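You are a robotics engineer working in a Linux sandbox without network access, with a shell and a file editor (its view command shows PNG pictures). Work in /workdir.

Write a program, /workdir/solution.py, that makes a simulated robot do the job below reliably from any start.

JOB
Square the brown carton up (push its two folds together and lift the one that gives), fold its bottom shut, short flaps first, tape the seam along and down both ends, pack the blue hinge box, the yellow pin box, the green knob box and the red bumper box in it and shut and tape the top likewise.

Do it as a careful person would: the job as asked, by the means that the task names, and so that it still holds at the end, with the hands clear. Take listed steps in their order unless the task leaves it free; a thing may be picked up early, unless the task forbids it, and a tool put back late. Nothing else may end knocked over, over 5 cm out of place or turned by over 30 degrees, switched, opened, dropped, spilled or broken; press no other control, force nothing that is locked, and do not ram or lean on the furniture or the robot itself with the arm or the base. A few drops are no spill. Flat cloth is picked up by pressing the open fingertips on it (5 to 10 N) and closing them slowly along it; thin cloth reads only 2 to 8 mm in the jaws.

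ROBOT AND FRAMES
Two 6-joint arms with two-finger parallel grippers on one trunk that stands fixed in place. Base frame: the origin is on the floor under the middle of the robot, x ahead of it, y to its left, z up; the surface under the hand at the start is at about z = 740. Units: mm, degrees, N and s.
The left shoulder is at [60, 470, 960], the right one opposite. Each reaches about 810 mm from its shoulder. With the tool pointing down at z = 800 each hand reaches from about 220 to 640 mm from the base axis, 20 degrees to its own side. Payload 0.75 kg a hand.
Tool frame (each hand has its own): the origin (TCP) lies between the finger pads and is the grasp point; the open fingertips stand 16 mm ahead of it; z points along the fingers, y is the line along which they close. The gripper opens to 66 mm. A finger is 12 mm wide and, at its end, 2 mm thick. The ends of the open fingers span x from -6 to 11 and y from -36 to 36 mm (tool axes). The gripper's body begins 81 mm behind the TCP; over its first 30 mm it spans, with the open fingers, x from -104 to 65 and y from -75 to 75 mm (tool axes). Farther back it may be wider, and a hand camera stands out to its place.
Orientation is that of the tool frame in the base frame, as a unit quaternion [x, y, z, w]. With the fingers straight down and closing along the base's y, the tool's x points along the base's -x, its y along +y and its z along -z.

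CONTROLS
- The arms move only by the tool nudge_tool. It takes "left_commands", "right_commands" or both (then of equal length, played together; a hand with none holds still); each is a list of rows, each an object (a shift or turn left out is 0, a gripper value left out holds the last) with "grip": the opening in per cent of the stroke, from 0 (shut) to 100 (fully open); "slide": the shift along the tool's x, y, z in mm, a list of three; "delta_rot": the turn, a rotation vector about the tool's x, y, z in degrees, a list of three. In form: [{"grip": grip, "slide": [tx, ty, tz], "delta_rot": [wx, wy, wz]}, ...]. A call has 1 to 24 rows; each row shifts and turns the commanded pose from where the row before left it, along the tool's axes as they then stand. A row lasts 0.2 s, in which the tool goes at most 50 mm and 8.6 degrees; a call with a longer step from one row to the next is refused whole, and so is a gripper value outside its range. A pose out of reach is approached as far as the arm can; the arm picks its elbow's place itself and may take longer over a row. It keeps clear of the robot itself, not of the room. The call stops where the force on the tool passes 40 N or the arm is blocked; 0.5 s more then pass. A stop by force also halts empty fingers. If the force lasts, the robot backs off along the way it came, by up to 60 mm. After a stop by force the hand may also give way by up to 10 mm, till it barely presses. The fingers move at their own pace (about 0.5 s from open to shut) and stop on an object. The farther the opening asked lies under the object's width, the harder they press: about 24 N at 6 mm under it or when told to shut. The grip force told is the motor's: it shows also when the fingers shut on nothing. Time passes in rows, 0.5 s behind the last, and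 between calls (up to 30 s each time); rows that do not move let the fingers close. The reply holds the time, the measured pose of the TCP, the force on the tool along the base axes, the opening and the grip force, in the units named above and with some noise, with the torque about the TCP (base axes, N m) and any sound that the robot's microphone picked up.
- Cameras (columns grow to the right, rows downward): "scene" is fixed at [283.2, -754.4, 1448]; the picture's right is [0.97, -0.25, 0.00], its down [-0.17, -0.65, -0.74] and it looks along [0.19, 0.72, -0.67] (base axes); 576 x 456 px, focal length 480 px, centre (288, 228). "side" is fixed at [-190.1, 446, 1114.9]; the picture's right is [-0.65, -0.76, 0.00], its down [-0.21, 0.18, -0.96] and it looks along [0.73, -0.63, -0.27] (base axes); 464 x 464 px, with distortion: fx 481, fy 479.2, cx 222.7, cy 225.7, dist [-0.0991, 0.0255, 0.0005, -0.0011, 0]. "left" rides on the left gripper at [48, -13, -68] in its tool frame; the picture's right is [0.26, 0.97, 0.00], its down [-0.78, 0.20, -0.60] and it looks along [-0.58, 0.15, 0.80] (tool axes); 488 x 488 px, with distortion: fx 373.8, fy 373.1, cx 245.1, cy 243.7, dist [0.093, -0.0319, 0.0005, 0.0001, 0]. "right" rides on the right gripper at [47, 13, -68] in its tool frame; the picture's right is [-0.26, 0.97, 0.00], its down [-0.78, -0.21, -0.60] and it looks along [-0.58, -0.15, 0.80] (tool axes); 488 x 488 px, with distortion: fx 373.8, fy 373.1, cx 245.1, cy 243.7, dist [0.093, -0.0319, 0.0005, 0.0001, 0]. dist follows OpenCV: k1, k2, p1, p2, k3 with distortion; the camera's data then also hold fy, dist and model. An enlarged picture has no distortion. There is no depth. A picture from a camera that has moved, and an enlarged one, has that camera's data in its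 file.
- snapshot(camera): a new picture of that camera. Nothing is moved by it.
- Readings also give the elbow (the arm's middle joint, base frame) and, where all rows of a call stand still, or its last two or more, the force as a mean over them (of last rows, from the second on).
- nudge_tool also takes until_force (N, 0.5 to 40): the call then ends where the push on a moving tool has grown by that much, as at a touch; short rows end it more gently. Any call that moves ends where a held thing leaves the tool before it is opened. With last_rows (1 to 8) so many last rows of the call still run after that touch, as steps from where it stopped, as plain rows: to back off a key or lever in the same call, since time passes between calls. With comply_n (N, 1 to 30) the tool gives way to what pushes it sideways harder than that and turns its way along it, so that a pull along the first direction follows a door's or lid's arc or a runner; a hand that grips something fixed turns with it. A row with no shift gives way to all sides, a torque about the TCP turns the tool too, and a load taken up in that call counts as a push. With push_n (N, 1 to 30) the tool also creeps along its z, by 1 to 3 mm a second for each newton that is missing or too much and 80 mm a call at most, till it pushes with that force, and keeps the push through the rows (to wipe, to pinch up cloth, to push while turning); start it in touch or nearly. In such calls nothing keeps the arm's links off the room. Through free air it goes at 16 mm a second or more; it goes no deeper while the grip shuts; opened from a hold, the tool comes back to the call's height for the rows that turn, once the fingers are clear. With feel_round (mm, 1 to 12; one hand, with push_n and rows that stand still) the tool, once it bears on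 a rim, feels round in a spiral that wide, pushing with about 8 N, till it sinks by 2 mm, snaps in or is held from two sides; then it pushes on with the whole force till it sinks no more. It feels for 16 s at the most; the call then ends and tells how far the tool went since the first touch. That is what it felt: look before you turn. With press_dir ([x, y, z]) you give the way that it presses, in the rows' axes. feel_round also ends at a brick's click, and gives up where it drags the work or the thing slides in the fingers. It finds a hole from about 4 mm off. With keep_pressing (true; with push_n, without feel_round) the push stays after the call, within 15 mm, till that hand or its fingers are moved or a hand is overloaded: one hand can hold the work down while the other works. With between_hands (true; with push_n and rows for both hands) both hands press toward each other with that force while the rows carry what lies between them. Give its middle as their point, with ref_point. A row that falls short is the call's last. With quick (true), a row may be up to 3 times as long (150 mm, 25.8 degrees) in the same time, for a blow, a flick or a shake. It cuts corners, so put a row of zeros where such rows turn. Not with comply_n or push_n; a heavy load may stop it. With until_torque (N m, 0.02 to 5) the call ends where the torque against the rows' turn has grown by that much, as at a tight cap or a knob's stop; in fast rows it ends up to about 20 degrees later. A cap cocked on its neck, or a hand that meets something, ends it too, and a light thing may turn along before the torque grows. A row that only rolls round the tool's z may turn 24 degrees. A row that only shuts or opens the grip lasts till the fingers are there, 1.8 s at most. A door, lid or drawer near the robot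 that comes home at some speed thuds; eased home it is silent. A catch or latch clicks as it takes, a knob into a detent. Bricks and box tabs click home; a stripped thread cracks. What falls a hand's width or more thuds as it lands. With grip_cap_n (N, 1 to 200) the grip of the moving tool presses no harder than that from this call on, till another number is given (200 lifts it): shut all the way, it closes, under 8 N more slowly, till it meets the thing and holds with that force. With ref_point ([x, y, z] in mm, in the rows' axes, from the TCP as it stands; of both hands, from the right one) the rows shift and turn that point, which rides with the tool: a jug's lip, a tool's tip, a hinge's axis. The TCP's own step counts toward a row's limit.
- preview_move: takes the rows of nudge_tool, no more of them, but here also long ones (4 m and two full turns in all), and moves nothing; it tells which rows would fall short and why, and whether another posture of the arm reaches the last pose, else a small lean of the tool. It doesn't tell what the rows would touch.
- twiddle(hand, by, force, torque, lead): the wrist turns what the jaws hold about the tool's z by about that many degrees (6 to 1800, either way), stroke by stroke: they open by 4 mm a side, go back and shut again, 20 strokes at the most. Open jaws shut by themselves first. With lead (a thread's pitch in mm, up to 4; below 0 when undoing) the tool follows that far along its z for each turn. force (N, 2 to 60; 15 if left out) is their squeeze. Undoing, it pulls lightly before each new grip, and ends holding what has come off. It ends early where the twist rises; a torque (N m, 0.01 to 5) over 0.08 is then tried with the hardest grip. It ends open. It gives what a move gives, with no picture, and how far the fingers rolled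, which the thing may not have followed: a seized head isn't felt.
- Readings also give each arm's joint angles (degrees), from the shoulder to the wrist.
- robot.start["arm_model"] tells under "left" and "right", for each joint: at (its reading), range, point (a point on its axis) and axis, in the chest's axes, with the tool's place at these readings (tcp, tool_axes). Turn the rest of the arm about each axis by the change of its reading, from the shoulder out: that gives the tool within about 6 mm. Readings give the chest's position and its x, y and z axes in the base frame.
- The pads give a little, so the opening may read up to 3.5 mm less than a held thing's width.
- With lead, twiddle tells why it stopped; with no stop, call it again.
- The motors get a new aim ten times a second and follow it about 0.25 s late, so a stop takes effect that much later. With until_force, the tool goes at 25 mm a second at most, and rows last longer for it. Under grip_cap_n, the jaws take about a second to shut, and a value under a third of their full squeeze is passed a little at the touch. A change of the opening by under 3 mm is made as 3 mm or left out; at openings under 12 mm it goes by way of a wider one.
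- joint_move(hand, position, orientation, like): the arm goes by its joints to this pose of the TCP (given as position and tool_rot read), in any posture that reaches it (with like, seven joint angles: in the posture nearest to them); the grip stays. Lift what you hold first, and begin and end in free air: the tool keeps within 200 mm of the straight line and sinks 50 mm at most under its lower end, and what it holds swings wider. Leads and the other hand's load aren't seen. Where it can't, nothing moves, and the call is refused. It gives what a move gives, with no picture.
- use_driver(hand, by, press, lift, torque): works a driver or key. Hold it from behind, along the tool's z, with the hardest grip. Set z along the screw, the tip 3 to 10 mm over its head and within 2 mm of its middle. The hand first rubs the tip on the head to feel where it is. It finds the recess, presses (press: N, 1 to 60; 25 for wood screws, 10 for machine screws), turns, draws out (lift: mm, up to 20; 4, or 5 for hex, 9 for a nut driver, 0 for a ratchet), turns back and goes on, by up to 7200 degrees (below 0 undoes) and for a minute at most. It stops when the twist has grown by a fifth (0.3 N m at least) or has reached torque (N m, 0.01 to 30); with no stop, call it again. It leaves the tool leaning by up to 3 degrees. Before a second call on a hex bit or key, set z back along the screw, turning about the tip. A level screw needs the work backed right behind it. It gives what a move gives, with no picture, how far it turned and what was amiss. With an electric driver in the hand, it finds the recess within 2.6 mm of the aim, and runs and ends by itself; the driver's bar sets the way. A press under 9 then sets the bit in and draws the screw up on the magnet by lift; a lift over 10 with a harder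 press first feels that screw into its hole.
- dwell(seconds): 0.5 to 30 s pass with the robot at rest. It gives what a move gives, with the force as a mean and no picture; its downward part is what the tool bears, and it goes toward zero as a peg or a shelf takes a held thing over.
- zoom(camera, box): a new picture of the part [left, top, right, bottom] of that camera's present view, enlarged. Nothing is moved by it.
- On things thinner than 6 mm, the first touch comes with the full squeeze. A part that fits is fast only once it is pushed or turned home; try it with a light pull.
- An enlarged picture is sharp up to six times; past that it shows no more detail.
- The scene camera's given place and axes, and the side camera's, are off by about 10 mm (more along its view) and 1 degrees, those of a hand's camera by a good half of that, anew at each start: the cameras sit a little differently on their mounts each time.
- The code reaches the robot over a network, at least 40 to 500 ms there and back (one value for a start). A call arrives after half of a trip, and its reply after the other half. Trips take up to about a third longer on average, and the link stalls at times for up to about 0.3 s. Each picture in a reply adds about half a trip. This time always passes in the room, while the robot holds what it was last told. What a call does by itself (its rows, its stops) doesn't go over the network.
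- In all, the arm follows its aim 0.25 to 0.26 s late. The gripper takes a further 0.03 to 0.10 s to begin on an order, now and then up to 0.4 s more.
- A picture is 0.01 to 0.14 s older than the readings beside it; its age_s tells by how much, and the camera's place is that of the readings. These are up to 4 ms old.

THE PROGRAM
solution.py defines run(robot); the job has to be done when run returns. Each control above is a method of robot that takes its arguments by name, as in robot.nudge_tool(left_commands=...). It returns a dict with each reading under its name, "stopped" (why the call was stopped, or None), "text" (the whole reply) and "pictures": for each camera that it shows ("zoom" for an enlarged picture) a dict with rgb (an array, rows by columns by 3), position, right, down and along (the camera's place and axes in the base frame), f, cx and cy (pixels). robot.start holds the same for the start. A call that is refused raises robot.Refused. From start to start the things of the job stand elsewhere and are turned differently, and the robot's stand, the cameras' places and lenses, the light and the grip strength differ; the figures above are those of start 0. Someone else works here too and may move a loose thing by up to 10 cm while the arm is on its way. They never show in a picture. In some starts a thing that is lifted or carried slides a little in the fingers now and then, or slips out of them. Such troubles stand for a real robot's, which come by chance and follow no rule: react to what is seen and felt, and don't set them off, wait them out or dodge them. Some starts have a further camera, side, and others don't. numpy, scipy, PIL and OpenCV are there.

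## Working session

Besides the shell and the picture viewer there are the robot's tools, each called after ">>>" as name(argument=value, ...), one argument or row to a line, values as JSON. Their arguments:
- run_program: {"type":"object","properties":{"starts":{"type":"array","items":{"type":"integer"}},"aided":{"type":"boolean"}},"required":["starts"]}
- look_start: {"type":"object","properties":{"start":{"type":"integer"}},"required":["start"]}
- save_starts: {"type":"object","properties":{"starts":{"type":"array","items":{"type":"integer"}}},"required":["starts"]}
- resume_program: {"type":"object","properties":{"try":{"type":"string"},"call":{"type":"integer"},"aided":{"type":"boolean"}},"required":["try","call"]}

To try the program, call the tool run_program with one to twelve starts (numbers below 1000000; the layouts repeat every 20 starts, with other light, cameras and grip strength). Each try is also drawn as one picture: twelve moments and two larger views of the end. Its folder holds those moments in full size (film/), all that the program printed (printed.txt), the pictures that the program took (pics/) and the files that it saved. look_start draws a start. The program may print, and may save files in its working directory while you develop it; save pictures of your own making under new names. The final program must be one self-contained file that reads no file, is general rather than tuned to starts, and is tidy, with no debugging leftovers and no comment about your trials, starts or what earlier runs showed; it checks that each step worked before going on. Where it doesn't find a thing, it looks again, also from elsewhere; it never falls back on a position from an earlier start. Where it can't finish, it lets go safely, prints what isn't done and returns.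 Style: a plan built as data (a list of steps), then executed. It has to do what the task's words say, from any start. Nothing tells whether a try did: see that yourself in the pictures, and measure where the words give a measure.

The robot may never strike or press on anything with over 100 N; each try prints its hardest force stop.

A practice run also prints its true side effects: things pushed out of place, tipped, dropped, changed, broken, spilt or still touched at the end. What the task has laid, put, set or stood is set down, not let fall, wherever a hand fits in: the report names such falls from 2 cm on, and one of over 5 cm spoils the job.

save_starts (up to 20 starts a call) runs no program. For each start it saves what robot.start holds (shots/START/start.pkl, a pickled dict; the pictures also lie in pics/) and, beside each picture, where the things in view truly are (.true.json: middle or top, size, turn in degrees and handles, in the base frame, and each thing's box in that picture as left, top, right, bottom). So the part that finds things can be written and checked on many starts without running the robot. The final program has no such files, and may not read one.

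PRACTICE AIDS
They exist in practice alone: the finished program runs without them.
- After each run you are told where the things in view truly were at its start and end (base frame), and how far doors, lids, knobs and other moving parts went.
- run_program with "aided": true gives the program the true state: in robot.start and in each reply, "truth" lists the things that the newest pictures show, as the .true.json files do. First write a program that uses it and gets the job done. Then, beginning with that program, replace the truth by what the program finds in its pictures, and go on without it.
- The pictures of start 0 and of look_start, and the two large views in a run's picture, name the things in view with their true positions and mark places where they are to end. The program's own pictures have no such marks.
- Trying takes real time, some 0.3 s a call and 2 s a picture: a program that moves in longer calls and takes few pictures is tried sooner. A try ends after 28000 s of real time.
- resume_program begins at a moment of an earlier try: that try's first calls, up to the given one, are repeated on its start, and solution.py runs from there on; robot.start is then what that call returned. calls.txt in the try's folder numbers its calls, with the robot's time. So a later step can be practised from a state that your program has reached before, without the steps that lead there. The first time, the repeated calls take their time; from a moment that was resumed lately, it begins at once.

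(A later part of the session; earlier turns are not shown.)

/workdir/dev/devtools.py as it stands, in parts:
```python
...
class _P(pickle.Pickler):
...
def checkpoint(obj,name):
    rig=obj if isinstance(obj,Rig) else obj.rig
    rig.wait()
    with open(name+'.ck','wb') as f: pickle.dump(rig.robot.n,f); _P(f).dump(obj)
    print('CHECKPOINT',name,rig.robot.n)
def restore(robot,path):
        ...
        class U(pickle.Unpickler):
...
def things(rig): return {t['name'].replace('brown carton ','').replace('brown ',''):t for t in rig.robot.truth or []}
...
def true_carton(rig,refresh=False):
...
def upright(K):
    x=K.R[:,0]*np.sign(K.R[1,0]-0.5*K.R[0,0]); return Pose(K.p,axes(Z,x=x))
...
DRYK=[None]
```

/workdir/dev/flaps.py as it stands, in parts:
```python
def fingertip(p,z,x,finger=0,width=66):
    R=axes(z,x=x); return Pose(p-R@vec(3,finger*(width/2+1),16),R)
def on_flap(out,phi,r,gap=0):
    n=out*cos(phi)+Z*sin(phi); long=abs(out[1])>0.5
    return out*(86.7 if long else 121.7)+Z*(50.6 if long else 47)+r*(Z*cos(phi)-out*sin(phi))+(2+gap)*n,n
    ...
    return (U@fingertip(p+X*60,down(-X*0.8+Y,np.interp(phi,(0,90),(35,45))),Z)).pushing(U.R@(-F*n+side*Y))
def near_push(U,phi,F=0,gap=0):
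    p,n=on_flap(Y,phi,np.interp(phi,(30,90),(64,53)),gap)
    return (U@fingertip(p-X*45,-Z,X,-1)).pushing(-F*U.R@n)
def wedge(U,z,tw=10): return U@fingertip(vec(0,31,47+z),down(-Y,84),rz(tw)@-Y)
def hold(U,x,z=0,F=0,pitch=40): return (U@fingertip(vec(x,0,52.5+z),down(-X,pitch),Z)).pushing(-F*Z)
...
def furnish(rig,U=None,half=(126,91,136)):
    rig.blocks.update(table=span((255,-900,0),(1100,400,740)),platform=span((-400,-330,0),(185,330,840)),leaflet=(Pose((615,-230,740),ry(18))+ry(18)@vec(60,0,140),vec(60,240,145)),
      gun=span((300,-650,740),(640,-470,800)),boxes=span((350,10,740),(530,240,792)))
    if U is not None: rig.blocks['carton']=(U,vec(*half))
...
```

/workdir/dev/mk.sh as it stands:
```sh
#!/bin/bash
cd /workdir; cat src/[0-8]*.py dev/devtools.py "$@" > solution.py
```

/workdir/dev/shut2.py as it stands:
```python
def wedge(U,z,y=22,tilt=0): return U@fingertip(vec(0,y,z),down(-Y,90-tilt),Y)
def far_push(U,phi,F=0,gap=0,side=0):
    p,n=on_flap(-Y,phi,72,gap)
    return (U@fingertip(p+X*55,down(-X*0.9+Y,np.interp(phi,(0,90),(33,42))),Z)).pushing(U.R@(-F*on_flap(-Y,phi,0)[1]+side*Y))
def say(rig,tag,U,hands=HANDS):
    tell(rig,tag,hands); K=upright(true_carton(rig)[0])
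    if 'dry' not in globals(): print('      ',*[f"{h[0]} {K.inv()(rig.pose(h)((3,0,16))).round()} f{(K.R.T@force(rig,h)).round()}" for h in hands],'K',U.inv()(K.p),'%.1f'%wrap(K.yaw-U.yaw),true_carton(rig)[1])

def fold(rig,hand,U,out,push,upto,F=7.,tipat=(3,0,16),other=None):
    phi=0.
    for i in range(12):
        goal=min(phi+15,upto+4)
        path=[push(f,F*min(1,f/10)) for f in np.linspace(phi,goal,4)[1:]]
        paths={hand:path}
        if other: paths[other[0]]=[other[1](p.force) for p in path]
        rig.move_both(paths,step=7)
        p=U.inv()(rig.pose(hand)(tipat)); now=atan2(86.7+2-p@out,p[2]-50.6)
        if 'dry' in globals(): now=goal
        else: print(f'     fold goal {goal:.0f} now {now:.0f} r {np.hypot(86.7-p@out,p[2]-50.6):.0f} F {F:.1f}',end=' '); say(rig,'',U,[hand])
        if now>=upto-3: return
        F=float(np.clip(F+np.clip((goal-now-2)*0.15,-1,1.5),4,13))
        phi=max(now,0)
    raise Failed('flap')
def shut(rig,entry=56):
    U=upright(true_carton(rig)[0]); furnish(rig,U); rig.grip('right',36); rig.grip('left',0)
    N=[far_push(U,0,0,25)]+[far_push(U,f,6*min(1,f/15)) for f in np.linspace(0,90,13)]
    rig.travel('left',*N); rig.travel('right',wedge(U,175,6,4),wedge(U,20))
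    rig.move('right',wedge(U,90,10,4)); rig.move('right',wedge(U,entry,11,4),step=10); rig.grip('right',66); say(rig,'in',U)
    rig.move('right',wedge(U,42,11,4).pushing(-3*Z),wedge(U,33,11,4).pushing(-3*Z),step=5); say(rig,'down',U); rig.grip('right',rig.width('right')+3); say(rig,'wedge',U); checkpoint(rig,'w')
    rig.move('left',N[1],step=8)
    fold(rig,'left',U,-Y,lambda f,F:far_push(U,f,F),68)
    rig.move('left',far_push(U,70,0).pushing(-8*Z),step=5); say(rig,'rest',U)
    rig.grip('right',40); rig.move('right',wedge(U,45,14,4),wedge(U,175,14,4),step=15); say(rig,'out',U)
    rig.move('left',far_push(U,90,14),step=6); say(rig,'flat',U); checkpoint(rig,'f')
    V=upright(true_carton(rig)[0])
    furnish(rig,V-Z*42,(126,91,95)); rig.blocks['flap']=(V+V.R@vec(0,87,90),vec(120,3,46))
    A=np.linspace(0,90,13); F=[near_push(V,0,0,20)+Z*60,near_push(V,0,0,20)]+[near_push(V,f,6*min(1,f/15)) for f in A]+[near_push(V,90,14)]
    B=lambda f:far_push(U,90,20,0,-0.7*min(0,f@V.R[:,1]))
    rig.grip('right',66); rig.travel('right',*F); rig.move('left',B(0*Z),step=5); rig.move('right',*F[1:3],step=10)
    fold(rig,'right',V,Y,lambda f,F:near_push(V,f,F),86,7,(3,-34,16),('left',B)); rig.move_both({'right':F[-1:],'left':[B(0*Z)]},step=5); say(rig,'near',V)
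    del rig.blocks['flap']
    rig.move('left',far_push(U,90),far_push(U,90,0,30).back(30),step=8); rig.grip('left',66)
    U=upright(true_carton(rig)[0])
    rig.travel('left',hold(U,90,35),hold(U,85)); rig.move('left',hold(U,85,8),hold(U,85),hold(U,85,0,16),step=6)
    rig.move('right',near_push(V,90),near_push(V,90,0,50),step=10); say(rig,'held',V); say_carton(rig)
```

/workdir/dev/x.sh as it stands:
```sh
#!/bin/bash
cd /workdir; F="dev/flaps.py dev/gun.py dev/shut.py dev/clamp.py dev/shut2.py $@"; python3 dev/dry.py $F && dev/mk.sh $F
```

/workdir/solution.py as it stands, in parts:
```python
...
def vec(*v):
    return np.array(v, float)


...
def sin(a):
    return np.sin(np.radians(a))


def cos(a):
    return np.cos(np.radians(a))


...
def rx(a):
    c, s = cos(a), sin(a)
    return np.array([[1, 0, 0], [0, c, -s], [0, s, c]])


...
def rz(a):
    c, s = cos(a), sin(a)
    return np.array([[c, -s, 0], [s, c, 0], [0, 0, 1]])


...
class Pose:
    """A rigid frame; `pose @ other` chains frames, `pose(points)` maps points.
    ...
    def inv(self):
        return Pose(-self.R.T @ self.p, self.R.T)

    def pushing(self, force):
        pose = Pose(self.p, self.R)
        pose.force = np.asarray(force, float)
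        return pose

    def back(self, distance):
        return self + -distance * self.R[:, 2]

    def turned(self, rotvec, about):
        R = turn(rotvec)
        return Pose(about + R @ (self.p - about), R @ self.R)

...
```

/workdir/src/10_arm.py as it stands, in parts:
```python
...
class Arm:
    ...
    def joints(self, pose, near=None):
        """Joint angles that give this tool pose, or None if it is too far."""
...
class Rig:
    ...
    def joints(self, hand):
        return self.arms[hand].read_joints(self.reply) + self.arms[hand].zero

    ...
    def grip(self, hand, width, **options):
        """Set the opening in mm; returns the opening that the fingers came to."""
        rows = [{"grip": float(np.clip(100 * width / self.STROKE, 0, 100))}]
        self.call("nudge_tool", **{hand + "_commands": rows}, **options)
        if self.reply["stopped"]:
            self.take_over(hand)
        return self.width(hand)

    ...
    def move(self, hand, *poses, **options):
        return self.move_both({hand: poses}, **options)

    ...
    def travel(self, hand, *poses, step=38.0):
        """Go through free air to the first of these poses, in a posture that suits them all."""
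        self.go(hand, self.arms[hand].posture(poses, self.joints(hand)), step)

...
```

View /workdir/runs/057_start17/film.png

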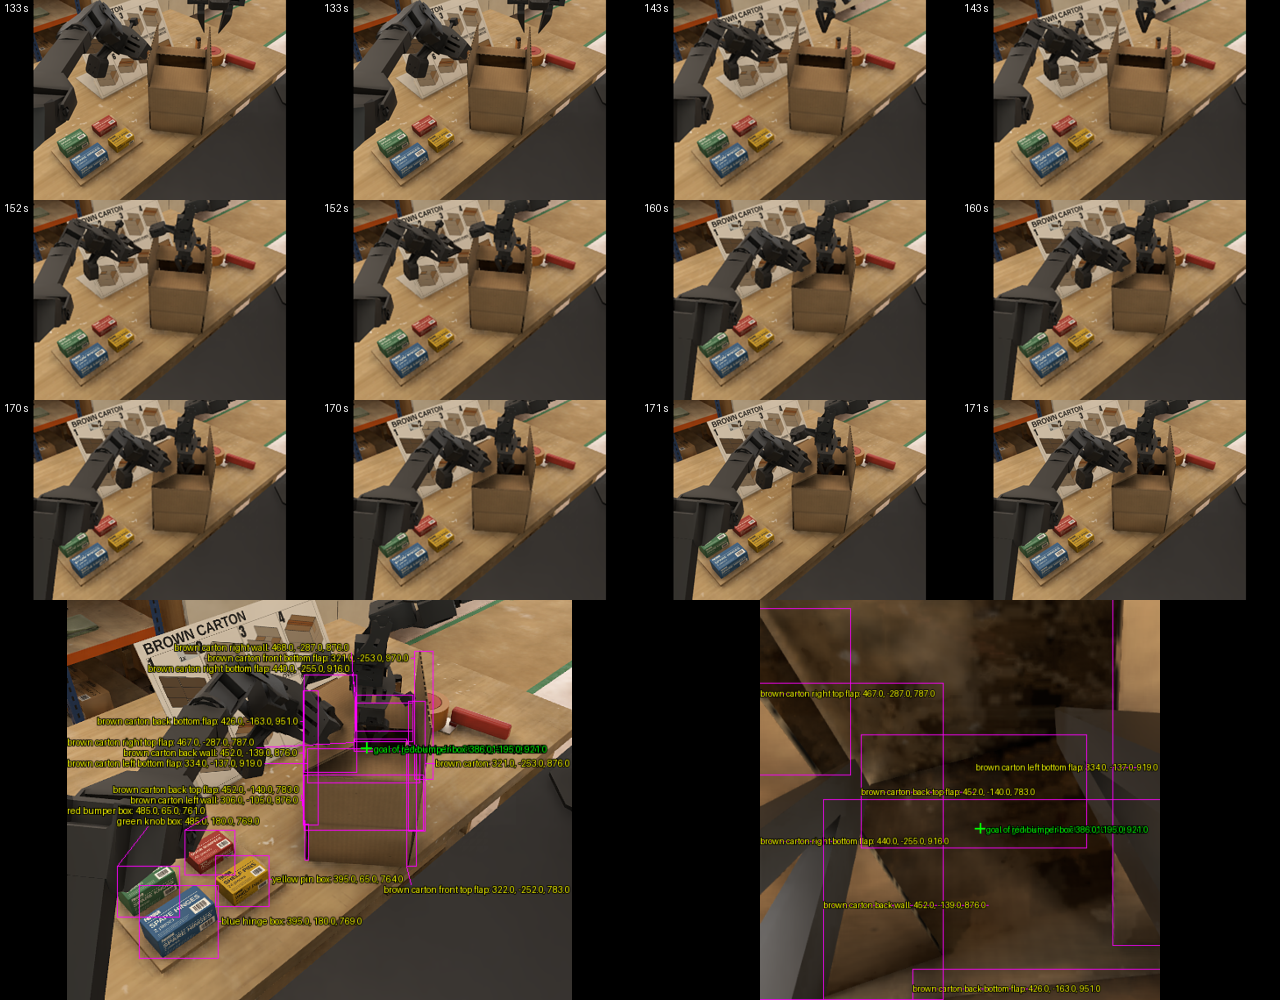

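```bash
cd /workdir && python3 - <<'E'
s=open('dev/shut2.py').read()
s=s.replace("def far_push(U,phi,F=0,gap=0,side=0):","def far_push(U,phi,F=0,gap=0,side=0,steep=0):").replace("on_flap(-Y,phi,0)[1]","on_flap(-Y,min(90,phi+steep),0)[1]")
s=s.replace("other=None):\n    phi=0.","other=None,phi=0.):").replace("if now>=upto-3: return","if now>=upto-3: return now")
s=s.replace("def shut(rig,entry=56):","def shut1(rig,entry=56):")
s=s.replace("    rig.move('left',N[1],step=8)\n","    return U\ndef shut(rig,U):\n    rig.move('left',far_push(U,0),step=8)\n")
s=s.replace("    fold(rig,'left',U,-Y,lambda f,F:far_push(U,f,F),68)","    phi=fold(rig,'left',U,-Y,lambda f,F:far_push(U,f,F),48)")
s=s.replace("far_push(U,70,0).pushing(-8*Z)","far_push(U,phi,5,steep=20)")
s=s.replace("    rig.move('left',far_push(U,90,14),step=6);","    fold(rig,'left',U,-Y,lambda f,F:far_push(U,f,F,steep=20),86,8,phi=phi)\n    rig.move('left',far_push(U,90,14),step=6);")
open('dev/shut2.py','w').write(s)
E
cat > dev/e36.py <<'E'
def run(robot):
    rig=restore(robot,'057_start17/w'); DRYK[0]=Pose((385,-185,876),rz(130)); U=Pose((388,-189,876),rz(129.3)); shut(rig,U); checkpoint(rig,'a')
E
dev/x.sh dev/e36.py
```

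```text
rest l[-50, 43, 53, 133, -54, 66] m27 c23 s54
out r[41, 9, 77, 0, 90, 1] m37 c24 s66
flat l[-54, 47, 53, 137, -51, 64] m24 c58 s51
near l[-54, 47, 53, 137, -51, 64] m24 c31 s51 r[35, 17, 89, 0, 74, 85] m36 c-11 s74
held l[-71, 33, 80, 40, 25, 129] m24 c31 s1 r[35, 15, 82, 0, 82, 85] m44 c83 s74
```

>>> resume_program(
  try="057_start17",
  call=69,
  aided=true,
)

```text
start 17: the program crashed; ended at 197 s after 29 calls; force stops 0; side effects: spares carton front bottom is still touched; spares carton back bottom is still touched; picture: runs/058_start17/film.png
truly, at the start (base frame, mm): brown carton middle [440.0, -150.0, 742.0], turned -90.0 degrees; blue hinge box middle [395.0, 180.0, 769.0], turned -90.0 degrees; brown carton inside top [395.0, -150.0, 828.0], turned -90.0 degrees; yellow pin box middle [395.0, 65.0, 764.0], turned -90.0 degrees; green knob box middle [485.0, 180.0, 769.0], turned -90.0 degrees; red bumper box middle [485.0, 65.0, 761.0], turned -90.0 degrees; spares board middle [440.0, 125.0, 744.0], turned -90.0 degrees; brown carton left bottom flap middle [350.0, -115.0, 749.0], turned to 0.0 degrees (shut 90.0, open 0.0); brown carton front bottom flap middle [346.0, -150.0, 742.0], turned to 0.0 degrees (shut 90.0, open 0.0); brown carton left wall middle [440.0, -115.0, 749.0], turned to 2.0 degrees (shut 90.0, open 0.0); brown carton back bottom flap middle [346.0, -320.0, 752.0], turned to 0.0 degrees (shut 90.0, open 0.0); brown carton back wall middle [440.0, -320.0, 752.0], turned to 178.0 degrees (shut 90.0, open 0.0); brown carton right bottom flap middle [350.0, -355.0, 745.0], turned to -0.0 degrees (shut 90.0, open 0.0); brown carton left top flap middle [530.0, -115.0, 749.0], turned to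 0.0 degrees (shut 90.0, open 0.0); brown carton front top flap middle [534.0, -150.0, 742.0], turned to 0.0 degrees (shut 90.0, open 0.0); brown carton right wall middle [440.0, -355.0, 745.0], turned to 2.0 degrees (shut 90.0, open 0.0)
truly, at the end (base frame, mm): brown carton middle [332.0, -241.0, 876.0], turned -48.0 degrees; blue hinge box middle [395.0, 180.0, 769.0], turned -90.0 degrees; brown carton inside top [397.0, -184.0, 920.0], turned -48.0 degrees; yellow pin box middle [395.0, 65.0, 764.0], turned -90.0 degrees; green knob box middle [485.0, 180.0, 769.0], turned -90.0 degrees; red bumper box middle [485.0, 65.0, 761.0], turned -90.0 degrees; brown carton left bottom flap middle [345.0, -127.0, 922.0], turned to 91.0 degrees (shut 90.0, open 0.0); brown carton right bottom flap middle [451.0, -243.0, 921.0], turned to 91.5 degrees (shut 90.0, open 0.0); brown carton front bottom flap middle [363.0, -214.0, 940.0], turned to 71.7 degrees (shut 90.0, open 0.0); brown carton left wall middle [317.0, -94.0, 876.0], turned to 88.5 degrees (shut 90.0, open 0.0); brown carton back bottom flap middle [432.0, -157.0, 926.0], turned to 90.4 degrees (shut 90.0, open 0.0); brown carton right wall middle [479.0, -276.0, 876.0], turned to 88.5 degrees (shut 90.0, open 0.0); brown carton back wall middle [464.0, -129.0, 876.0], turned to 91.4 degrees (shut 90.0, open 0.0); brown carton left top flap middle [317.0, -94.0, 786.0], turned to 0.0 degrees (shut 90.0, open 0.0); brown carton right top flap middle [479.0, -276.0, 786.0], turned to -0.0 degrees (shut 90.0, open 0.0); brown carton back top flap middle [459.0, -134.0, 782.0], turned to 9.1 degrees (shut 90.0, open 0.0)
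truly, parts that move: brown carton left bottom flap turns from 90 (shut) to 0 (open) degrees: 0 at the start, 0 to 93.2 on the way, 91 at the end; brown carton front bottom flap turns from 90 (shut) to 0 (open) degrees: 0 at the start, -0.1 to 71.7 on the way, 71.7 at the end; brown carton left wall turns from 90 (shut) to 0 (open) degrees: 2 at the start, 2 to 88.6 on the way, 88.5 at the end; brown carton back bottom flap turns from 90 (shut) to 0 (open) degrees: 0 at the start, -0.1 to 90.4 on the way, 90.4 at the end; brown carton back wall turns from 90 (shut) to 0 (open) degrees: 178 at the start, 91.4 to 178 on the way, 91.4 at the end; brown carton right bottom flap turns from 90 (shut) to 0 (open) degrees: -0 at the start, -0 to 97.2 on the way, 91.5 at the end; brown carton left top flap turns from 90 (shut) to 0 (open) degrees: 0 at the start, 0 to 0 on the way, 0 at the end; brown carton front top flap turns from 90 (shut) to 0 (open) degrees: 0 at the start, -7 to 4.4 on the way, -7 at the end
 -16.9  -0.6] -0.4 88.6
     fold goal 74 now 72 r 58 F 6.0 #91  R e[2,0,1] f[-1,0,-5] w65.7 | [333,-240,876] y-48.0 t90 bt10 fb66 lb91 rb92
       r [-47.  15.  70.] f[ 1.  1. -5.] K [  0.2 -16.9  -0.6] -0.4 88.6
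     fold goal 87 now 76 r 58 F 6.0 #92  R e[3,0,10] f[2,2,-16] w65.9 | [333,-241,876] y-48.0 t90 bt10 fb72 lb91 rb92
       r [-47.  13.  67.] f[  0.  -3. -16.] K [  0.1 -16.9  -0.6] -0.4 88.6
     fold goal 90 now 76 r 58 F 7.3 #93  R e[3,1,13] f[5,4,-23] w65.8 | [333,-241,876] y-48.0 t90 bt10 fb72 lb91 rb92
       r [-47.  13.  67.] f[ -0.  -6. -23.] K [  0.1 -16.9  -0.6] -0.4 88.6
     fold goal 90 now 76 r 58 F 8.8 #94  R e[3,0,13] f[4,4,-24] w65.9 | [333,-241,876] y-48.0 t90 bt10 fb72 lb91 rb92
       r [-47.  13.  67.] f[ -0.  -6. -24.] K [  0.1 -16.9  -0.6] -0.4 88.6
     fold goal 90 now 77 r 59 F 10.3 #95  R e[4,1,13] f[4,3,-25] w65.7 | [334,-240,876] y-48.0 t90 bt11 fb72 lb91 rb92
       r [-47.  13.  66.] f[ -0.  -5. -25.] K [  0.  -18.2  -0.7] -0.4 88.6
     fold goal 90 now 76 r 58 F 11.8 #96  R e[3,0,13] f[5,4,-27] w65.7 | [332,-241,876] y-48.0 t90 bt10 fb72 lb91 rb92
       r [-47.  13.  66.] f[ -0.  -7. -27.] K [ -0.1 -16.1  -0.5] -0.3 88.6
     fold goal 90 now 76 r 57 F 13.0 #97  R e[2,0,13] f[4,4,-26] w65.5 | [331,-242,876] y-48.0 t90 bt9 fb72 lb91 rb92
       r [-47.  13.  66.] f[  0.  -5. -26.] K [ -0.1 -15.3  -0.3] -0.4 88.6
     fold goal 90 now 76 r 57 F 13.0 #98  R e[3,0,13] f[5,4,-28] w65.8 | [332,-241,876] y-48.0 t90 bt9 fb72 lb91 rb92
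       r [-47.  13.  66.] f[ -0.  -6. -28.] K [  0.1 -15.5  -0.3] -0.4 88.6
Traceback (most recent call last):
  File "solution.py", line 964, in run
    rig=restore(robot,'057_start17/w'); DRYK[0]=Pose((385,-185,876),rz(130)); U=Pose((388,-189,876),rz(129.3)); shut(rig,U); checkpoint(rig,'a')
                                                                                                                ~~~~^^^^^^^
  File "solution.py", line 957, in shut
    fold(rig,'right',V,Y,lambda f,F:near_push(V,f,F),86,7,(3,-34,16),('left',B)); rig.move_both({'right':F[-1:],'left':[B(0*Z)]},step=5); say(rig,'near',V)
    ~~~~^^^^^^^^^^^^^^^^^^^^^^^^^^^^^^^^^^^^^^^^^^^^^^^^^^^^^^^^^^^^^^^^^^^^^^^^
  File "solution.py", line 937, in fold
    raise Failed('flap')
<run_path>.Failed: flap
```

```bash
cd /workdir && head -32 runs/058_start17/printed.txt | cut -c1-150
```

```text
     fold goal 15 now 21 r 75 F 7.0 #71  L e[-6,-5,1] f[-6,-1,-3] w0.0 | [322,-251,876] y-48.0 t89 bb17 lb93 rb97
       l [ 57. -68. 119.] f[ 3.  5. -3.] K [-5.   3.5  2.3] 2.2 88.5
     fold goal 36 now 32 r 73 F 6.0 #72  L e[4,0,3] f[-4,-4,-5] w0.0 | [321,-252,876] y-48.0 t90 bb28 lb93 rb97
       l [ 55. -57. 112.] f[-0.  5. -5.] K [-4.9  4.9  0.9] 2.4 88.6
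     fold goal 47 now 41 r 73 F 6.2 #73  L e[5,1,5] f[-5,-1,-6] w0.0 | [321,-252,876] y-48.0 t90 bb39 lb93 rb97
       l [ 55. -47. 106.] f[ 3.  5. -6.] K [-5.   4.9  0.3] 2.3 88.5
     fold goal 52 now 46 r 73 F 6.8 #74  L e[4,0,5] f[-5,-2,-6] w0.0 | [321,-252,876] y-48.0 t90 bb45 lb93 rb97
       l [ 55. -42. 102.] f[ 2.  4. -6.] K [-4.8  5.2  0.3] 2.4 88.6
#75 rest L e[2,0,2] f[-2,-1,-6] w0.0 R e[-2,-5,-6] f[3,3,0] w56.9 | [321,-252,876] y-48.0 t90 bb43 lb93 rb97
       l [ 56. -45. 103.] f[ 0.  2. -6.] r [ 2. 11. 27.] f[ 1. -5. -0.] K [-4.4  4.9  0.3] 2.6 88.6
#77 out L e[1,0,2] f[-1,-2,-6] w0.0 R e[1,-3,-2] f[-3,-1,4] w39.9 | [320,-253,876] y-48.0 t90 bb41 lb85 rb88
       l [ 57. -46. 104.] f[-0.  2. -6.] r [  2.   8. 173.] f[1. 3. 4.] K [-4.2  6.7  0.3] 2.8 88.5
     fold goal 61 now 58 r 71 F 8.0 #78  L e[2,1,2] f[-5,7,-7] w0.0 | [319,-254,876] y-48.0 t90 bb58 lb87 rb89
       l [ 57. -38.  89.] f[ 8. -1. -7.] K [-4.3  8.1  0.3] 2.8 88.5
     fold goal 73 now 78 r 67 F 8.2 #79  L e[2,2,-8] f[-1,1,-6] w0.0 | [320,-252,877] y-48.0 t90 bb84 lb89
       l [ 58. -30.  64.] f[ 1.  0. -6.] K [-3.7  5.7  0.9] 2.7 88.6
     fold goal 90 now 84 r 73 F 7.2 #80  L e[0,-1,6] f[-2,3,-9] w0.0 | [321,-252,876] y-48.0 t90 
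       l [ 57. -23.  58.] f[ 3. -1. -9.] K [-4.1  5.3  0.3] 2.8 88.6
#81 flat L e[1,-1,5] f[-1,2,-14] w0.0 R e[1,-2,0] f[-2,-1,2] w39.9 | [321,-252,876] y-48.0 t90 
       l [ 57. -23.  58.] f[  2.  -1. -14.] r [  2.   9. 174.] f[1. 2. 2.] K [-4.1  5.3  0.3] 2.8 88.6
CHECKPOINT f 82
     fold goal 15 now 17 r 63 F 7.0 #87  R e[2,1,-1] f[1,3,1] w66.0 | [327,-246,876] y-48.0 t90 fb10 lb91 rb92
       r [-46.  45. 112.] f[ 1. -3.  1.] K [ 0.3 -9.   0. ] -0.3 88.6
     fold goal 32 now 32 r 65 F 6.4 #88  R e[1,-1,1] f[3,3,-4] w66.0 | [333,-241,876] y-48.0 t90 bt10 fb18 ft-7 lb91 rb92
       r [-46.  37. 107.] f[ 0. -5. -4.] K [  0.  -16.8  -0.6] -0.3 88.6
     fold goal 47 now 46 r 63 F 6.2 #89  R e[2,0,2] f[4,4,-8] w66.0 | [333,-240,876] y-48.0 t90 bt10 fb35 ft-7 lb91 rb92
       r [-47.  25.  96.] f[ 0. -5. -8.] K [  0.1 -16.9  -0.6] -0.4 88.6
     fold goal 61 now 59 r 61 F 6.0 #90  R e[2,0,2] f[4,4,-10] w66.0 | [333,-240,876] y-48.0 t90 bt10 fb50 ft-7 lb91 rb92
       r [-47.  18.  84.] f[ -0.  -6. -10.] K [  0.1 -16.9  -0.6] -0.4 88.6
     fold goal 74 now 72 r 58 F 6.0 #91  R e[2,0,1] f[-1,0,-5] w65.7 | [333,-240,876] y-48.0 t90 bt10 fb66 lb91 rb92
       r [-47.  15.  70.] f[ 1.  1. -5.] K [  0.2 -16.9  -0.6] -0.4 88.6
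     fold goal 87 now 76 r 58 F 6.0 #92  R e[3,0,10] f[2,2,-16] w65.9 | [333,-241,876] y-48.0 t90 bt10 fb72 lb91 rb92
```

```bash
cd /workdir && python3 - <<'E'
s=open('dev/shut2.py').read()
s=s.replace("on_flap(-Y,phi,72,gap)","on_flap(-Y,phi,np.interp(phi,(50,90),(72,55)),gap)")
s=s.replace("def say(","""def near_push(U,phi,F=0,gap=0):
    p,n=on_flap(Y,phi,np.interp(phi,(35,90),(75,53)),gap)
    return (U@fingertip(p-X*45,-Z,X,-1)).pushing(-F*U.R@on_flap(Y,min(90,phi+12),0)[1])
def say(""",1)
s=s.replace("far_push(U,90,20,0,-0.7*min(0,f@V.R[:,1]))","far_push(V,90,13,0,-0.5*min(0,f@V.R[:,1]))")
s=s.replace("near_push(V,f,F),86,7","near_push(V,f,F),80,6").replace("range(12)","range(8)")
s=s.replace("rig.move('left',far_push(U,90),far_push(U,90,0,30).back(30),step=8)","rig.move('left',far_push(V,90),far_push(V,90,0,30).back(30),step=8)")
s=s.replace("say(rig,'',U,[hand])","print(*[f\"{''.join(w[0] for w in n.split()[:2])}{t['now']:.0f}\" for n,t in sorted(things(rig).items()) if 'now' in t and 'flap' in n and 2<abs(t['now'])],U.inv()(true_carton(rig)[0].p))")
open('dev/shut2.py','w').write(s)
E
dev/x.sh dev/e36.py | tail -2
```

```text
near l[-52, 45, 57, 136, -50, 66] m25 c44 s50 r[35, 17, 89, 0, 74, 85] m34 c-7 s74
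held l[-71, 33, 80, 40, 25, 129] m25 c34 s2 r[35, 15, 82, 0, 82, 85] m44 c83 s74
```

>>> resume_program(
  try="057_start17",
  call=69,
  aided=true,
)

```text
start 17: the program ran to its end; ended at 205 s after 31 calls; force stops 0; side effects: spares carton back bottom is still touched; spares carton front bottom is still touched; picture: runs/059_start17/film.png
truly, at the start (base frame, mm): brown carton middle [440.0, -150.0, 742.0], turned -90.0 degrees; blue hinge box middle [395.0, 180.0, 769.0], turned -90.0 degrees; brown carton inside top [395.0, -150.0, 828.0], turned -90.0 degrees; yellow pin box middle [395.0, 65.0, 764.0], turned -90.0 degrees; green knob box middle [485.0, 180.0, 769.0], turned -90.0 degrees; red bumper box middle [485.0, 65.0, 761.0], turned -90.0 degrees; spares board middle [440.0, 125.0, 744.0], turned -90.0 degrees; brown carton left bottom flap middle [350.0, -115.0, 749.0], turned to 0.0 degrees (shut 90.0, open 0.0); brown carton front bottom flap middle [346.0, -150.0, 742.0], turned to 0.0 degrees (shut 90.0, open 0.0); brown carton left wall middle [440.0, -115.0, 749.0], turned to 2.0 degrees (shut 90.0, open 0.0); brown carton back bottom flap middle [346.0, -320.0, 752.0], turned to 0.0 degrees (shut 90.0, open 0.0); brown carton back wall middle [440.0, -320.0, 752.0], turned to 178.0 degrees (shut 90.0, open 0.0); brown carton right bottom flap middle [350.0, -355.0, 745.0], turned to -0.0 degrees (shut 90.0, open 0.0); brown carton left top flap middle [530.0, -115.0, 749.0], turned to 0.0 degrees (shut 90.0, open 0.0); brown carton front top flap middle [534.0, -150.0, 742.0], turned to 0.0 degrees (shut 90.0, open 0.0); brown carton right wall middle [440.0, -355.0, 745.0], turned to 2.0 degrees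 (shut 90.0, open 0.0)
truly, at the end (base frame, mm): brown carton middle [368.0, -220.0, 876.0], turned -46.0 degrees; blue hinge box middle [395.0, 180.0, 769.0], turned -90.0 degrees; yellow pin box middle [395.0, 65.0, 764.0], turned -90.0 degrees; brown carton left bottom flap middle [377.0, -106.0, 923.0], turned to 90.0 degrees (shut 90.0, open 0.0); brown carton front bottom flap middle [369.0, -219.0, 970.0], turned to 1.4 degrees (shut 90.0, open 0.0); brown carton left wall middle [348.0, -74.0, 876.0], turned to 87.7 degrees (shut 90.0, open 0.0); brown carton right bottom flap middle [489.0, -217.0, 923.0], turned to 90.0 degrees (shut 90.0, open 0.0); brown carton back bottom flap middle [467.0, -134.0, 926.0], turned to 90.3 degrees (shut 90.0, open 0.0); brown carton back wall middle [498.0, -104.0, 876.0], turned to 92.3 degrees (shut 90.0, open 0.0); brown carton right wall middle [518.0, -249.0, 876.0], turned to 87.7 degrees (shut 90.0, open 0.0); brown carton left top flap middle [348.0, -75.0, 786.0], turned to 0.1 degrees (shut 90.0, open 0.0); brown carton back top flap middle [492.0, -109.0, 782.0], turned to 9.2 degrees (shut 90.0, open 0.0); brown carton front top flap middle [367.0, -221.0, 783.0], turned to -2.1 degrees (shut 90.0, open 0.0); brown carton right top flap middle [517.0, -250.0, 786.0], turned to -0.0 degrees (shut 90.0, open 0.0); spares board middle [440.0, 125.0, 744.0], turned -90.0 degrees; carton leaflet middle [720.0, -230.0, 873.0], turned -90.0 degrees
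truly, parts that move: brown carton left bottom flap turns from 90 (shut) to 0 (open) degrees: 0 at the start, 0 to 93.2 on the way, 90 at the end; brown carton front bottom flap turns from 90 (shut) to 0 (open) degrees: 0 at the start, -0.1 to 10 on the way, 1.4 at the end; brown carton left wall turns from 90 (shut) to 0 (open) degrees: 2 at the start, 2 to 88.8 on the way, 87.7 at the end; brown carton back bottom flap turns from 90 (shut) to 0 (open) degrees: 0 at the start, -0.1 to 90.3 on the way, 90.3 at the end; brown carton back wall turns from 90 (shut) to 0 (open) degrees: 178 at the start, 91.2 to 178 on the way, 92.3 at the end; brown carton right bottom flap turns from 90 (shut) to 0 (open) degrees: -0 at the start, -0 to 97.2 on the way, 90 at the end; brown carton left top flap turns from 90 (shut) to 0 (open) degrees: 0 at the start, 0 to 0.1 on the way, 0.1 at the end; brown carton front top flap turns from 90 (shut) to 0 (open) degrees: 0 at the start, -4 to 3.2 on the way, -2.1 at the end
     fold goal 15 now 21 r 75 F 7.0 bb17 lb93 rb97 [-5.   3.5  2.3]
     fold goal 36 now 32 r 73 F 6.0 bb28 ft2 lb93 rb97 [-4.8  5.   0.7]
     fold goal 47 now 41 r 73 F 6.2 bb38 ft3 lb93 rb97 [-4.9  5.1  0.3]
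     fold goal 52 now 48 r 73 F 6.9 bb47 ft3 lb93 rb97 [-4.5  5.   0.3]
#75 rest L e[0,-1,0] f[-2,0,-6] w0.0 R e[-2,-5,-6] f[3,3,0] w56.9 | [321,-252,876] y-48.0 t90 bb47 lb93 rb97
       l [ 56. -41. 100.] f[ 1.  1. -6.] r [ 2. 11. 27.] f[ 0. -4.  0.] K [-3.8  4.8  0.3] 3.0 88.8
#77 out L e[0,-1,1] f[-1,-1,-6] w0.0 R e[1,-3,0] f[0,1,1] w40.1 | [321,-253,876] y-48.0 t90 bb45 lb86 rb88
       l [ 56. -42. 101.] f[-0.  2. -6.] r [  2.  10. 174.] f[ 1. -1.  1.] K [-3.9  5.4  0.3] 3.0 88.7
     fold goal 63 now 64 r 67 F 8.0 bb66 ft3 lb88 rb89 [-3.9  5.4  0.3]
     fold goal 79 now 83 r 62 F 7.5 bb90 bt2 lb90 rb90 [-3.6  2.1  0.3]
#80 flat L e[-4,-3,5] f[-2,5,-15] w0.0 R e[1,-3,1] f[0,2,-1] w40.1 | [323,-250,876] y-48.0 t90 
       l [ 57. -32.  58.] f[  5.  -2. -15.] r [  2.  13. 176.] f[ 1. -1. -1.] K [-3.6  2.1  0.3] 2.9 88.7
CHECKPOINT f 81
     fold goal 15 now 16 r 75 F 6.0 bb90 bt11 fb7 ft-3 lb90 rb90 [ -0.1 -13.2  -0.3]
     fold goal 31 now 31 r 73 F 5.5 bb90 bt10 fb10 ft-3 lb90 rb90 [  0.1 -26.5  -0.3]
     fold goal 46 now 44 r 68 F 5.3 bb90 bt14 fb10 ft-4 lb90 rb90 [ -1.3 -37.8  -1.2]
     fold goal 59 now 58 r 61 F 5.2 bb90 bt18 fb4 ft-3 lb91 rb90 [ -1.3 -47.1  -2. ]
     fold goal 73 now 74 r 54 F 5.1 bb90 bt18 fb4 ft-3 lb91 rb90 [ -1.6 -49.3  -2. ]
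     fold goal 84 now 86 r 51 F 4.7 bb90 bt18 ft-3 lb91 rb90 [ -1.6 -49.3  -2. ]
#92 near L e[-2,3,-1] f[2,-4,-9] w0.0 R e[-1,-4,-7] f[3,3,-11] w66.0 | [364,-224,876] y-43.0 t91 lb91 rb92
       l [61. 10. 53.] f[-5.  2. -9.] r [-41.  56.  47.] f[  0.  -4. -11.] K [ -1.7 -47.8  -1.7] 5.1 87.8
#99 held L e[1,0,4] f[-1,1,-20] w65.6 R e[1,-1,-1] f[1,2,-1] w66.0 | [368,-220,876] y-46.0 t90 bt9
       l [83. -2. 57.] f[  1.   0. -20.] r [-38.  55. 102.] f[ 1. -2. -1.] K [ -6.7 -53.8  -0.3] 1.8 87.7
     K [ 432.9 -161.9  876. ] yaw 134.0 Z [  -0.4   -0.3 -100. ] th 87.7
CHECKPOINT a 100
```

```bash
cd /workdir && for r in 029 030 031 032 033; do echo "== $r"; sed -n '/^def run/,$p' runs/${r}_start17/solution.py | cut -c1-200 | head -24; cut -c1-190 runs/${r}_start17/printed.txt | head -14; done 2>/dev/null | head -120
```

```text
== 029
def run(robot):
    rig=restore(robot,'027_start17/a'); S={'left':1,'right':-1}
    U=upright(true_carton(rig)[0])
    rig.move_both({h:[rig.aimed(h).back(40)+Z*40,rig.aimed(h).back(40)+Z*150] for h in HANDS})
    for h in HANDS: rig.grip(h,0)
    pit=lambda phi:np.interp(phi,(0,135),(40,68))
    rr=lambda phi:np.interp(phi,(0,90,135),(65,55,55))
    P={h:[short_push(U,s,0,65,40,0,25)]+[short_push(U,s,f,rr(f),pit(f),3*min(1,f/40)) for f in np.linspace(0,135,16)] for h,s in S.items()}
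    rig.swing({h:rig.arms[h].posture(P[h],rig.joints(h)) for h in HANDS}); tell(rig)
    for a,b in((1,5),(5,9),(9,12),(12,17)):
        rig.move_both({h:P[h][a:b] for h in HANDS},step=8); tell(rig); say_carton(rig)
    shot(rig,'scene','s1',(400,-170,900),250)
    rig.wait(4); tell(rig)
    rig.move_both({h:[short_push(U,s,f,55,pit(f),0) for f in (120,100,80,60)]+[short_push(U,s,60,55,pit(60),0)+Z*100] for h,s in S.items()},step=12); tell(rig); say_carton(rig)
    shot(rig,'scene','s2',(400,-170,900),250)
    checkpoint(rig,'a')
#44  L[424,13,992] e[43,24,-4] F[1,-1,3] w0 R[374,-157,1158] e[-14,180,161] F[-8,-7,-8] w0 | carton [298,-173,876] y-89.0 t90 ft2 lb80 rb82 rw88
#45  L[417,-33,963] e[35,33,-26] F[-5,6,1] w0 R[371,-116,1122] e[-15,166,134] F[1,0,3] w0 | carton [298,-173,876] y-89.0 t90 ft2 lb80 rb82 rw88
     K [ 384.5 -174.2  876.3] yaw 91.2 Z [  -0.     0.1 -100. ] th 88.2
#46  L[434,-63,945] e[51,28,-18] F[-5,7,4] w0 R[369,-112,1080] e[-18,145,117] F[-2,-4,-1] w0 | carton [298,-173,876] y-89.0 t90 ft2 lb80 rb82 rw88
     K [ 384.5 -174.2  876.3] yaw 91.2 Z [  -0.     0.1 -100. ] th 88.2
#47  L[453,-79,942] e[70,17,5] F[-6,9,2] w0 R[369,-126,1055] e[-18,126,117] F[3,3,4] w0 | carton [301,-174,876] y-90.0 t90 ft1 lb82 rb82 rw88
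     K [ 387.5 -176.2  876.3] yaw 90.2 Z [   0.    0. -100.] th 88.1
#48  L[453,-79,942] e[70,5,42] F[-6,8,2] w0 R[368,-128,1050] e[-18,136,151] F[2,2,2] w0 | carton [301,-174,876] y-90.0 t90 ft1 lb82 rb82 rw88
     K [ 387.5 -176.2  876.3] yaw 90.2 Z [   0.    0. -100.] th 88.1
#50  L[453,-80,942] e[71,4,42] F[-4,6,2] w0 R[368,-128,1050] e[-18,136,151] F[0,0,0] w0 | carton [301,-174,876] y-90.0 t90 ft1 lb82 rb82 rw88
#51  L[367,-22,971] e[-16,65,-92] F[7,-8,-1] w0 R[374,-79,1137] e[-12,182,74] F[-2,-4,0] w0 | carton [288,-176,876] y-85.0 t90 ft1 lb92 rb82 rw88
     K [ 374.4 -171.   876.3] yaw 95.4 Z [   0.1    0.1 -100. ] th 87.7
CHECKPOINT a 53
== 030
def run(robot):
    rig=restore(robot,'028_start17/a'); S={'left':1,'right':-1}
    U=upright(true_carton(rig)[0])
    pit=lambda phi:np.interp(phi,(0,90),(38,45))
    rr=lambda phi:np.interp(phi,(0,90),(70,58))
    P={h:[long_push(U,s,0,70,40,0,30)+Z*35,long_push(U,s,0,70,40,0,25)]+[long_push(U,s,f,rr(f),pit(f),4*min(1,f/40)) for f in np.linspace(0,90,10)] for h,s in S.items()}
    rig.move_both({h:[rig.aimed(h).back(30)+Z*20+Y*40*s] for h,s in S.items()})
    rig.swing({h:rig.arms[h].posture(P[h],vec(0,0,90,0,60,0)) for h in HANDS}); tell(rig)
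    for a,b in((1,2),(2,5),(5,8),(8,12)):
        rig.move_both({h:P[h][a:b] for h in HANDS},step=8); tell(rig); say_carton(rig)
    shot(rig,'scene','s1',(400,-170,900),250)
    rig.wait(4); tell(rig)
    rig.move_both({h:[long_push(U,s,f,rr(f),pit(f),0) for f in (80,60,40,20)]+[long_push(U,s,20,70,pit(20),0,10)+Z*40] for h,s in S.items()},step=12); tell(rig); say_carton(rig)
    shot(rig,'scene','s2',(400,-170,900),250)
    checkpoint(rig,'a')
#56  L[261,-168,1045] e[-1,-1,1] F[1,-1,3] w0 R[511,-184,1042] e[0,-1,2] F[-15,-5,-4] w0 | carton [298,-173,876] y-89.0 t90 ft2 lb80 rb82 rw88
#57  L[265,-168,1011] e[-1,-1,2] F[0,0,3] w0 R[506,-184,1004] e[1,0,-1] F[18,5,1] w0 | carton [298,-173,876] y-89.0 t90 ft2 lb80 rb82 rw88
     K [ 384.5 -174.2  876.3] yaw 91.2 Z [   0.    -0.1 -100. ] th 88.2
#58  L[300,-172,1008] e[-14,-6,4] F[-10,12,-1] w0 R[463,-189,1002] e[5,-4,3] F[16,4,2] w0 | carton [297,-180,876] y-89.0 t90 bb13 fb10 lb80 rb82 rw89
     K [ 383.8 -179.   876.3] yaw 91.2 Z [   0.    -0.1 -100. ] th 89.3
#59  L[294,-185,997] e[-47,-19,15] F[-16,11,7] w0 R[448,-193,997] e[16,-8,19] F[23,3,13] w0 | carton [287,-186,876] y-88.0 t90 bb17 bt-4 fb15 ft5 lb81 rb82 rw90
     K [ 374.  -183.   876.3] yaw 92.3 Z [   0.    -0.1 -100. ] th 89.7
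   #60 stopped: stopped in row 7 (right hand): the force on the tool passed its limit at 42 N (the readings are from after the stop); the commanded pose is now the measured one
#60  L[287,-195,977] e[0,0,0] F[3,-12,4] w0 R[448,-194,997] e[0,0,0] F[-3,-2,0] w0 | carton [290,-187,876] y-88.0 t90 bb18 bt-2 fb12 ft3 lb81 rb82 rw90
     K [ 376.5 -184.   876.3] yaw 92.2 Z [  -0.    -0.1 -100. ] th 89.7
#62  L[285,-195,977] e[-2,-1,0] F[1,-9,3] w0 R[449,-195,997] e[0,0,0] F[-3,-1,0] w0 | carton [290,-187,876] y-88.0 t90 bb18 bt-2 fb11 ft3 lb81 rb82 rw90
#63  L[300,-167,1065] e[-6,0,16] F[0,-1,-5] w0 R[467,-186,1055] e[1,-1,11] F[-10,-4,-4] w0 | carton [298,-168,935] y-90.0 t90 bb11 fb9 ft1 lb80 rb82 rw89
     K [ 385.2 -170.   934.5] yaw 89.7 Z [  -0.8    2.  -100. ] th 89.0
CHECKPOINT a 65
== 031
def run(robot):
    rig=restore(robot,'028_start17/a'); S={'left':1,'right':-1}
    U=upright(true_carton(rig)[0])
    pit=lambda phi:np.interp(phi,(0,135,170),(40,68,85))
    def go(a,b,r=55): rig.move('right',*[short_push(U,-1,f,r,pit(f),3*(f>90)*(b>a)) for f in np.linspace(a,b,6)],step=12)
    go(65,125); tell(rig,'',['right']); rig.wait(30); rig.wait(30); go(125,65); tell(rig,'60s',['right'])
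    for i in range(4): go(65,130); rig.wait(2); go(130,65)
    tell(rig,'cycles',['right'])
    go(65,146); tell(rig,'',['right']); rig.wait(1); go(146,65); tell(rig,'1s',['right'])
    go(65,146); tell(rig,'',['right']); rig.wait(8); go(146,65); tell(rig,'8s',['right'])
    go(65,165); tell(rig,'',['right']); rig.wait(8); go(165,65); tell(rig,'8s',['right'])
#54  R[384,-261,904] e[-2,-1,-3] F[1,1,4] w0 | carton [298,-201,876] y-89.0 t90 ft1 lb80 rb119 rw88
#57 60s R[383,-258,960] e[-3,1,0] F[1,2,-4] w0 | carton [298,-201,876] y-89.0 t90 ft1 lb80 rb82 rw88
#69 cycles R[388,-258,963] e[2,1,3] F[5,2,-2] w0 | carton [300,-204,876] y-89.0 t90 lb80 rb82 rw88
#70  R[388,-274,892] e[1,-3,-1] F[-7,-3,1] w0 | carton [300,-226,876] y-90.0 t90 lb80 rb121 rw88
#72 1s R[387,-258,961] e[1,0,2] F[6,3,-2] w0 | carton [300,-228,876] y-90.0 t90 lb80 rb82 rw88
#73  R[387,-274,891] e[1,-3,-2] F[-7,-2,0] w0 | carton [299,-247,876] y-90.0 t90 lb80 rb109 rw88
#75 8s R[388,-257,961] e[2,2,1] F[6,3,0] w0 | carton [299,-247,876] y-90.0 t90 lb80 rb82 rw88
#76  R[387,-289,886] e[0,-4,-1] F[-6,-4,1] w0 | carton [299,-276,876] y-88.0 t90 lb80 rb98 rw88
#78 8s R[387,-258,959] e[0,1,-1] F[3,1,-2] w0 | carton [299,-277,876] y-88.0 t90 lb75 rb92 rw88
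== 032
def run(robot):
    rig=restore(robot,'028_start17/a'); S={'left':1,'right':-1}
    U=upright(true_carton(rig)[0])
    pit=lambda phi:np.interp(phi,(0,135,170),(40,68,73))
    def go(a,b,r=60): rig.move_both({h:[short_push(U,s,f,r,pit(f),3*(f>90)*(b>a)) for f in np.linspace(a,b,6)] for h,s in S.items()},step=12)
    go(65,135); tell(rig,'',[]); rig.wait(30); rig.wait(30); go(135,65); tell(rig,'60s',[])
    for i in range(3): go(65,135); rig.wait(2); go(135,65)
    tell(rig,'cycles',[])
    go(65,146); tell(rig,'',[]); go(146,65); tell(rig,'0s',[])
    go(65,146); rig.wait(8); tell(rig,'',[]); go(146,65); tell(rig,'8s',[])
    checkpoint(rig,'a')
    go(65,160); rig.wait(8); tell(rig,'',[]); go(160,65); tell(rig,'8s',[])
#54  | carton [298,-173,876] y-89.0 t90 ft1 lb138 rb138 rw88
#57 60s | carton [298,-173,876] y-89.0 t90 ft2 lb84 rb84 rw88
#66 cycles | carton [299,-173,876] y-89.0 t90 lb84 rb84 rw88
#67  | carton [297,-173,876] y-88.0 t90 lb139 rb138 rw87
#68 0s | carton [297,-174,876] y-88.0 t90 lb84 rb84 rw88
#70  | carton [296,-174,876] y-87.0 t90 lb139 rb138 rw87
#71 8s | carton [297,-174,876] y-88.0 t90 lb84 rb84 rw88
CHECKPOINT a 72
#74  | carton [293,-174,876] y-86.0 t90 lb139 rb139 rw87
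#75 8s | carton [293,-176,876] y-87.0 t90 lb84 rb84 rw88
== 033
def run(robot):
    rig=restore(robot,'027_start17/a'); S={'left':1,'right':-1}
    U=upright(true_carton(rig)[0])
    rig.move_both({h:[rig.aimed(h).back(40)+Z*40,rig.aimed(h).back(40)+Z*170] for h in HANDS})
    for h in HANDS: rig.grip(h,0)
    P={h:[short_push(U,s,0,0,30)]+[short_push(U,s,f,4*min(1,f/50)) for f in np.linspace(0,124,14)] for h,s in S.items()}
    rig.swing({h:rig.arms[h].posture(P[h],NORMAL) for h in HANDS})
    rig.move_both(P,step=8); rig.wait(4); tell(rig)
    rig.move_both({h:[short_push(U,s,f) for f in (105,85,60)]+[short_push(U,s,60).back(90)] for h,s in S.items()},step=12); tell(rig); say_carton(rig)
    U=upright(true_carton(rig)[0])
    rig.grip('right',66)
    N=[near_push(U,0,0,25)]+[near_push(U,f,5*min(1,f/50)) for f in np.linspace(0,90,13)]
    rig.move('left',rig.aimed('left')+Y*30-X*60)
    rig.swing({'left':rig.arms['left'].posture(N,NORMAL)})
    rig.move('right',rig.aimed('right')+Z*70)
```

```bash
cd /workdir && python3 - <<'E'
s=open('dev/shut2.py').read()
s=s.replace("def say(","""def fork(U,phi,r=38):
    p,n=on_flap(Y,phi,r,-2)
    return U@fingertip(p-X*45,vec(0,sin(phi),-cos(phi)),X)
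def say(""",1)
i=s.index("    V=upright(true_carton(rig)[0])\n    furnish(rig,V-Z*42")
s=s[:i]+"def near(rig,top=48):\n"+s[i:]
s=s.replace("""    rig.grip('right',66); rig.travel('right',*F); rig.move('left',B(0*Z),step=5); rig.move('right',*F[1:3],step=10)
""","""    T=[fork(V,f) for f in np.linspace(0,top,7)]
    rig.grip('right',40); rig.travel('right',fork(V,0,130),*T,fork(V,top,110),*F[2:]); rig.move('right',T[0],step=15); rig.grip('right',7); say(rig,'fork',V)
    rig.move('right',*T[1:],step=10,swing=4); say(rig,'turned',V)
    rig.grip('right',30); rig.move('right',fork(V,top-15,45),fork(V,top-20,110),step=12); say(rig,'let go',V)
    rig.grip('right',66); rig.move('right',near_push(V,5,0,5)+Z*35,near_push(V,10),step=20)
""").replace("(3,-34,16),('left',B))","(3,-34,16),('left',B),10)")
s=s.replace("min(90,phi+12)","min(90,phi+18)")
open('dev/shut2.py','w').write(s)
E
cat > dev/e37.py <<'E'
def run(robot):
    rig=restore(robot,'059_start17/f'); DRYK[0]=Pose((387,-192,876),rz(132)); near(rig); checkpoint(rig,'a')
E
dev/x.sh dev/e37.py
```

```text
Traceback (most recent call last):
  File "/workdir/dev/dry.py", line 34, in <module>
    run(dry)
    ~~~^^^^^
  File "dev/e37.py", line 2, in run
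    import sys,os
    
  File "dev/shut2.py", line 49, in near
  File "/workdir/src/10_arm.py", line 345, in travel
    self.go(hand, self.arms[hand].posture(poses, self.joints(hand)), step)
                  ~~~~~~~~~~~~~~~~~~~~~~~^^^^^^^^^^^^^^^^^^^^^^^^^^
  File "/workdir/src/10_arm.py", line 116, in posture
    raise Failed(f"the {self.name} hand cannot reach {poses[0].p.round()}")
Failed: the right hand cannot reach [ 355. -286. 1073.]
```

```bash
cd /workdir && cat > tmp/t1.py <<'E'
def run(robot):
    rig=restore(robot,'059_start17/f'); V=Pose((387,-192,876),rz(132)); a=rig.arms['right']
    for lean in (0,15,30):
      for x in (-45,0):
        print(lean,x,[a.joints((lambda P:P.turned(V.R[:,1]*0,P.p))(V@fingertip(on_flap(Y,f,38,-2)[0]+X*x,rx(f)@vec(sin(lean),0,-cos(lean)),X))).round()[3:].tolist() for f in (0,20,35,48)])
E
python3 dev/dry.py dev/flaps.py dev/gun.py dev/shut2.py tmp/t1.py
```

```text
0 -45 [[0.0, 75.0, 80.0], [-3.0, 97.0, 82.0], [-4.0, 113.0, 82.0], [-6.0, 127.0, 82.0]]
0 0 [[0.0, 74.0, 87.0], [-1.0, 97.0, 88.0], [-1.0, 113.0, 88.0], [-2.0, 127.0, 88.0]]
15 -45 [[14.0, 79.0, 68.0], [10.0, 100.0, 77.0], [8.0, 115.0, 82.0], [7.0, 129.0, 86.0]]
15 0 [[15.0, 77.0, 74.0], [12.0, 98.0, 83.0], [11.0, 113.0, 87.0], [11.0, 126.0, 92.0]]
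30 -45 [[27.0, 85.0, 58.0], [21.0, 103.0, 73.0], [20.0, 116.0, 82.0], [20.0, 128.0, 90.0]]
30 0 [[28.0, 82.0, 63.0], [24.0, 99.0, 77.0], [23.0, 113.0, 86.0], [24.0, 124.0, 94.0]]
```

```bash
cd /workdir && sed -i 's/def near(rig,top=48)/def near(rig,top=42)/; s/fork(V,top,110),\*F\[2:\]/*F[2:]/' dev/shut2.py && dev/x.sh dev/e37.py
```

```text
fork r[32, 0, 106, 0, 75, 80] m35 c9 s75
turned r[35, 35, 66, -5, 121, 82] m6 c-20 s79
let go r[35, 22, 65, -3, 114, 82] m11 c-2 s99
near l[-53, 45, 56, 137, -48, 63] m25 c44 s48 r[34, 17, 89, 0, 74, 82] m19 c-0 s74
held l[-72, 35, 76, 41, 28, 126] m25 c37 s2 r[34, 15, 82, 0, 82, 82] m44 c83 s74
```

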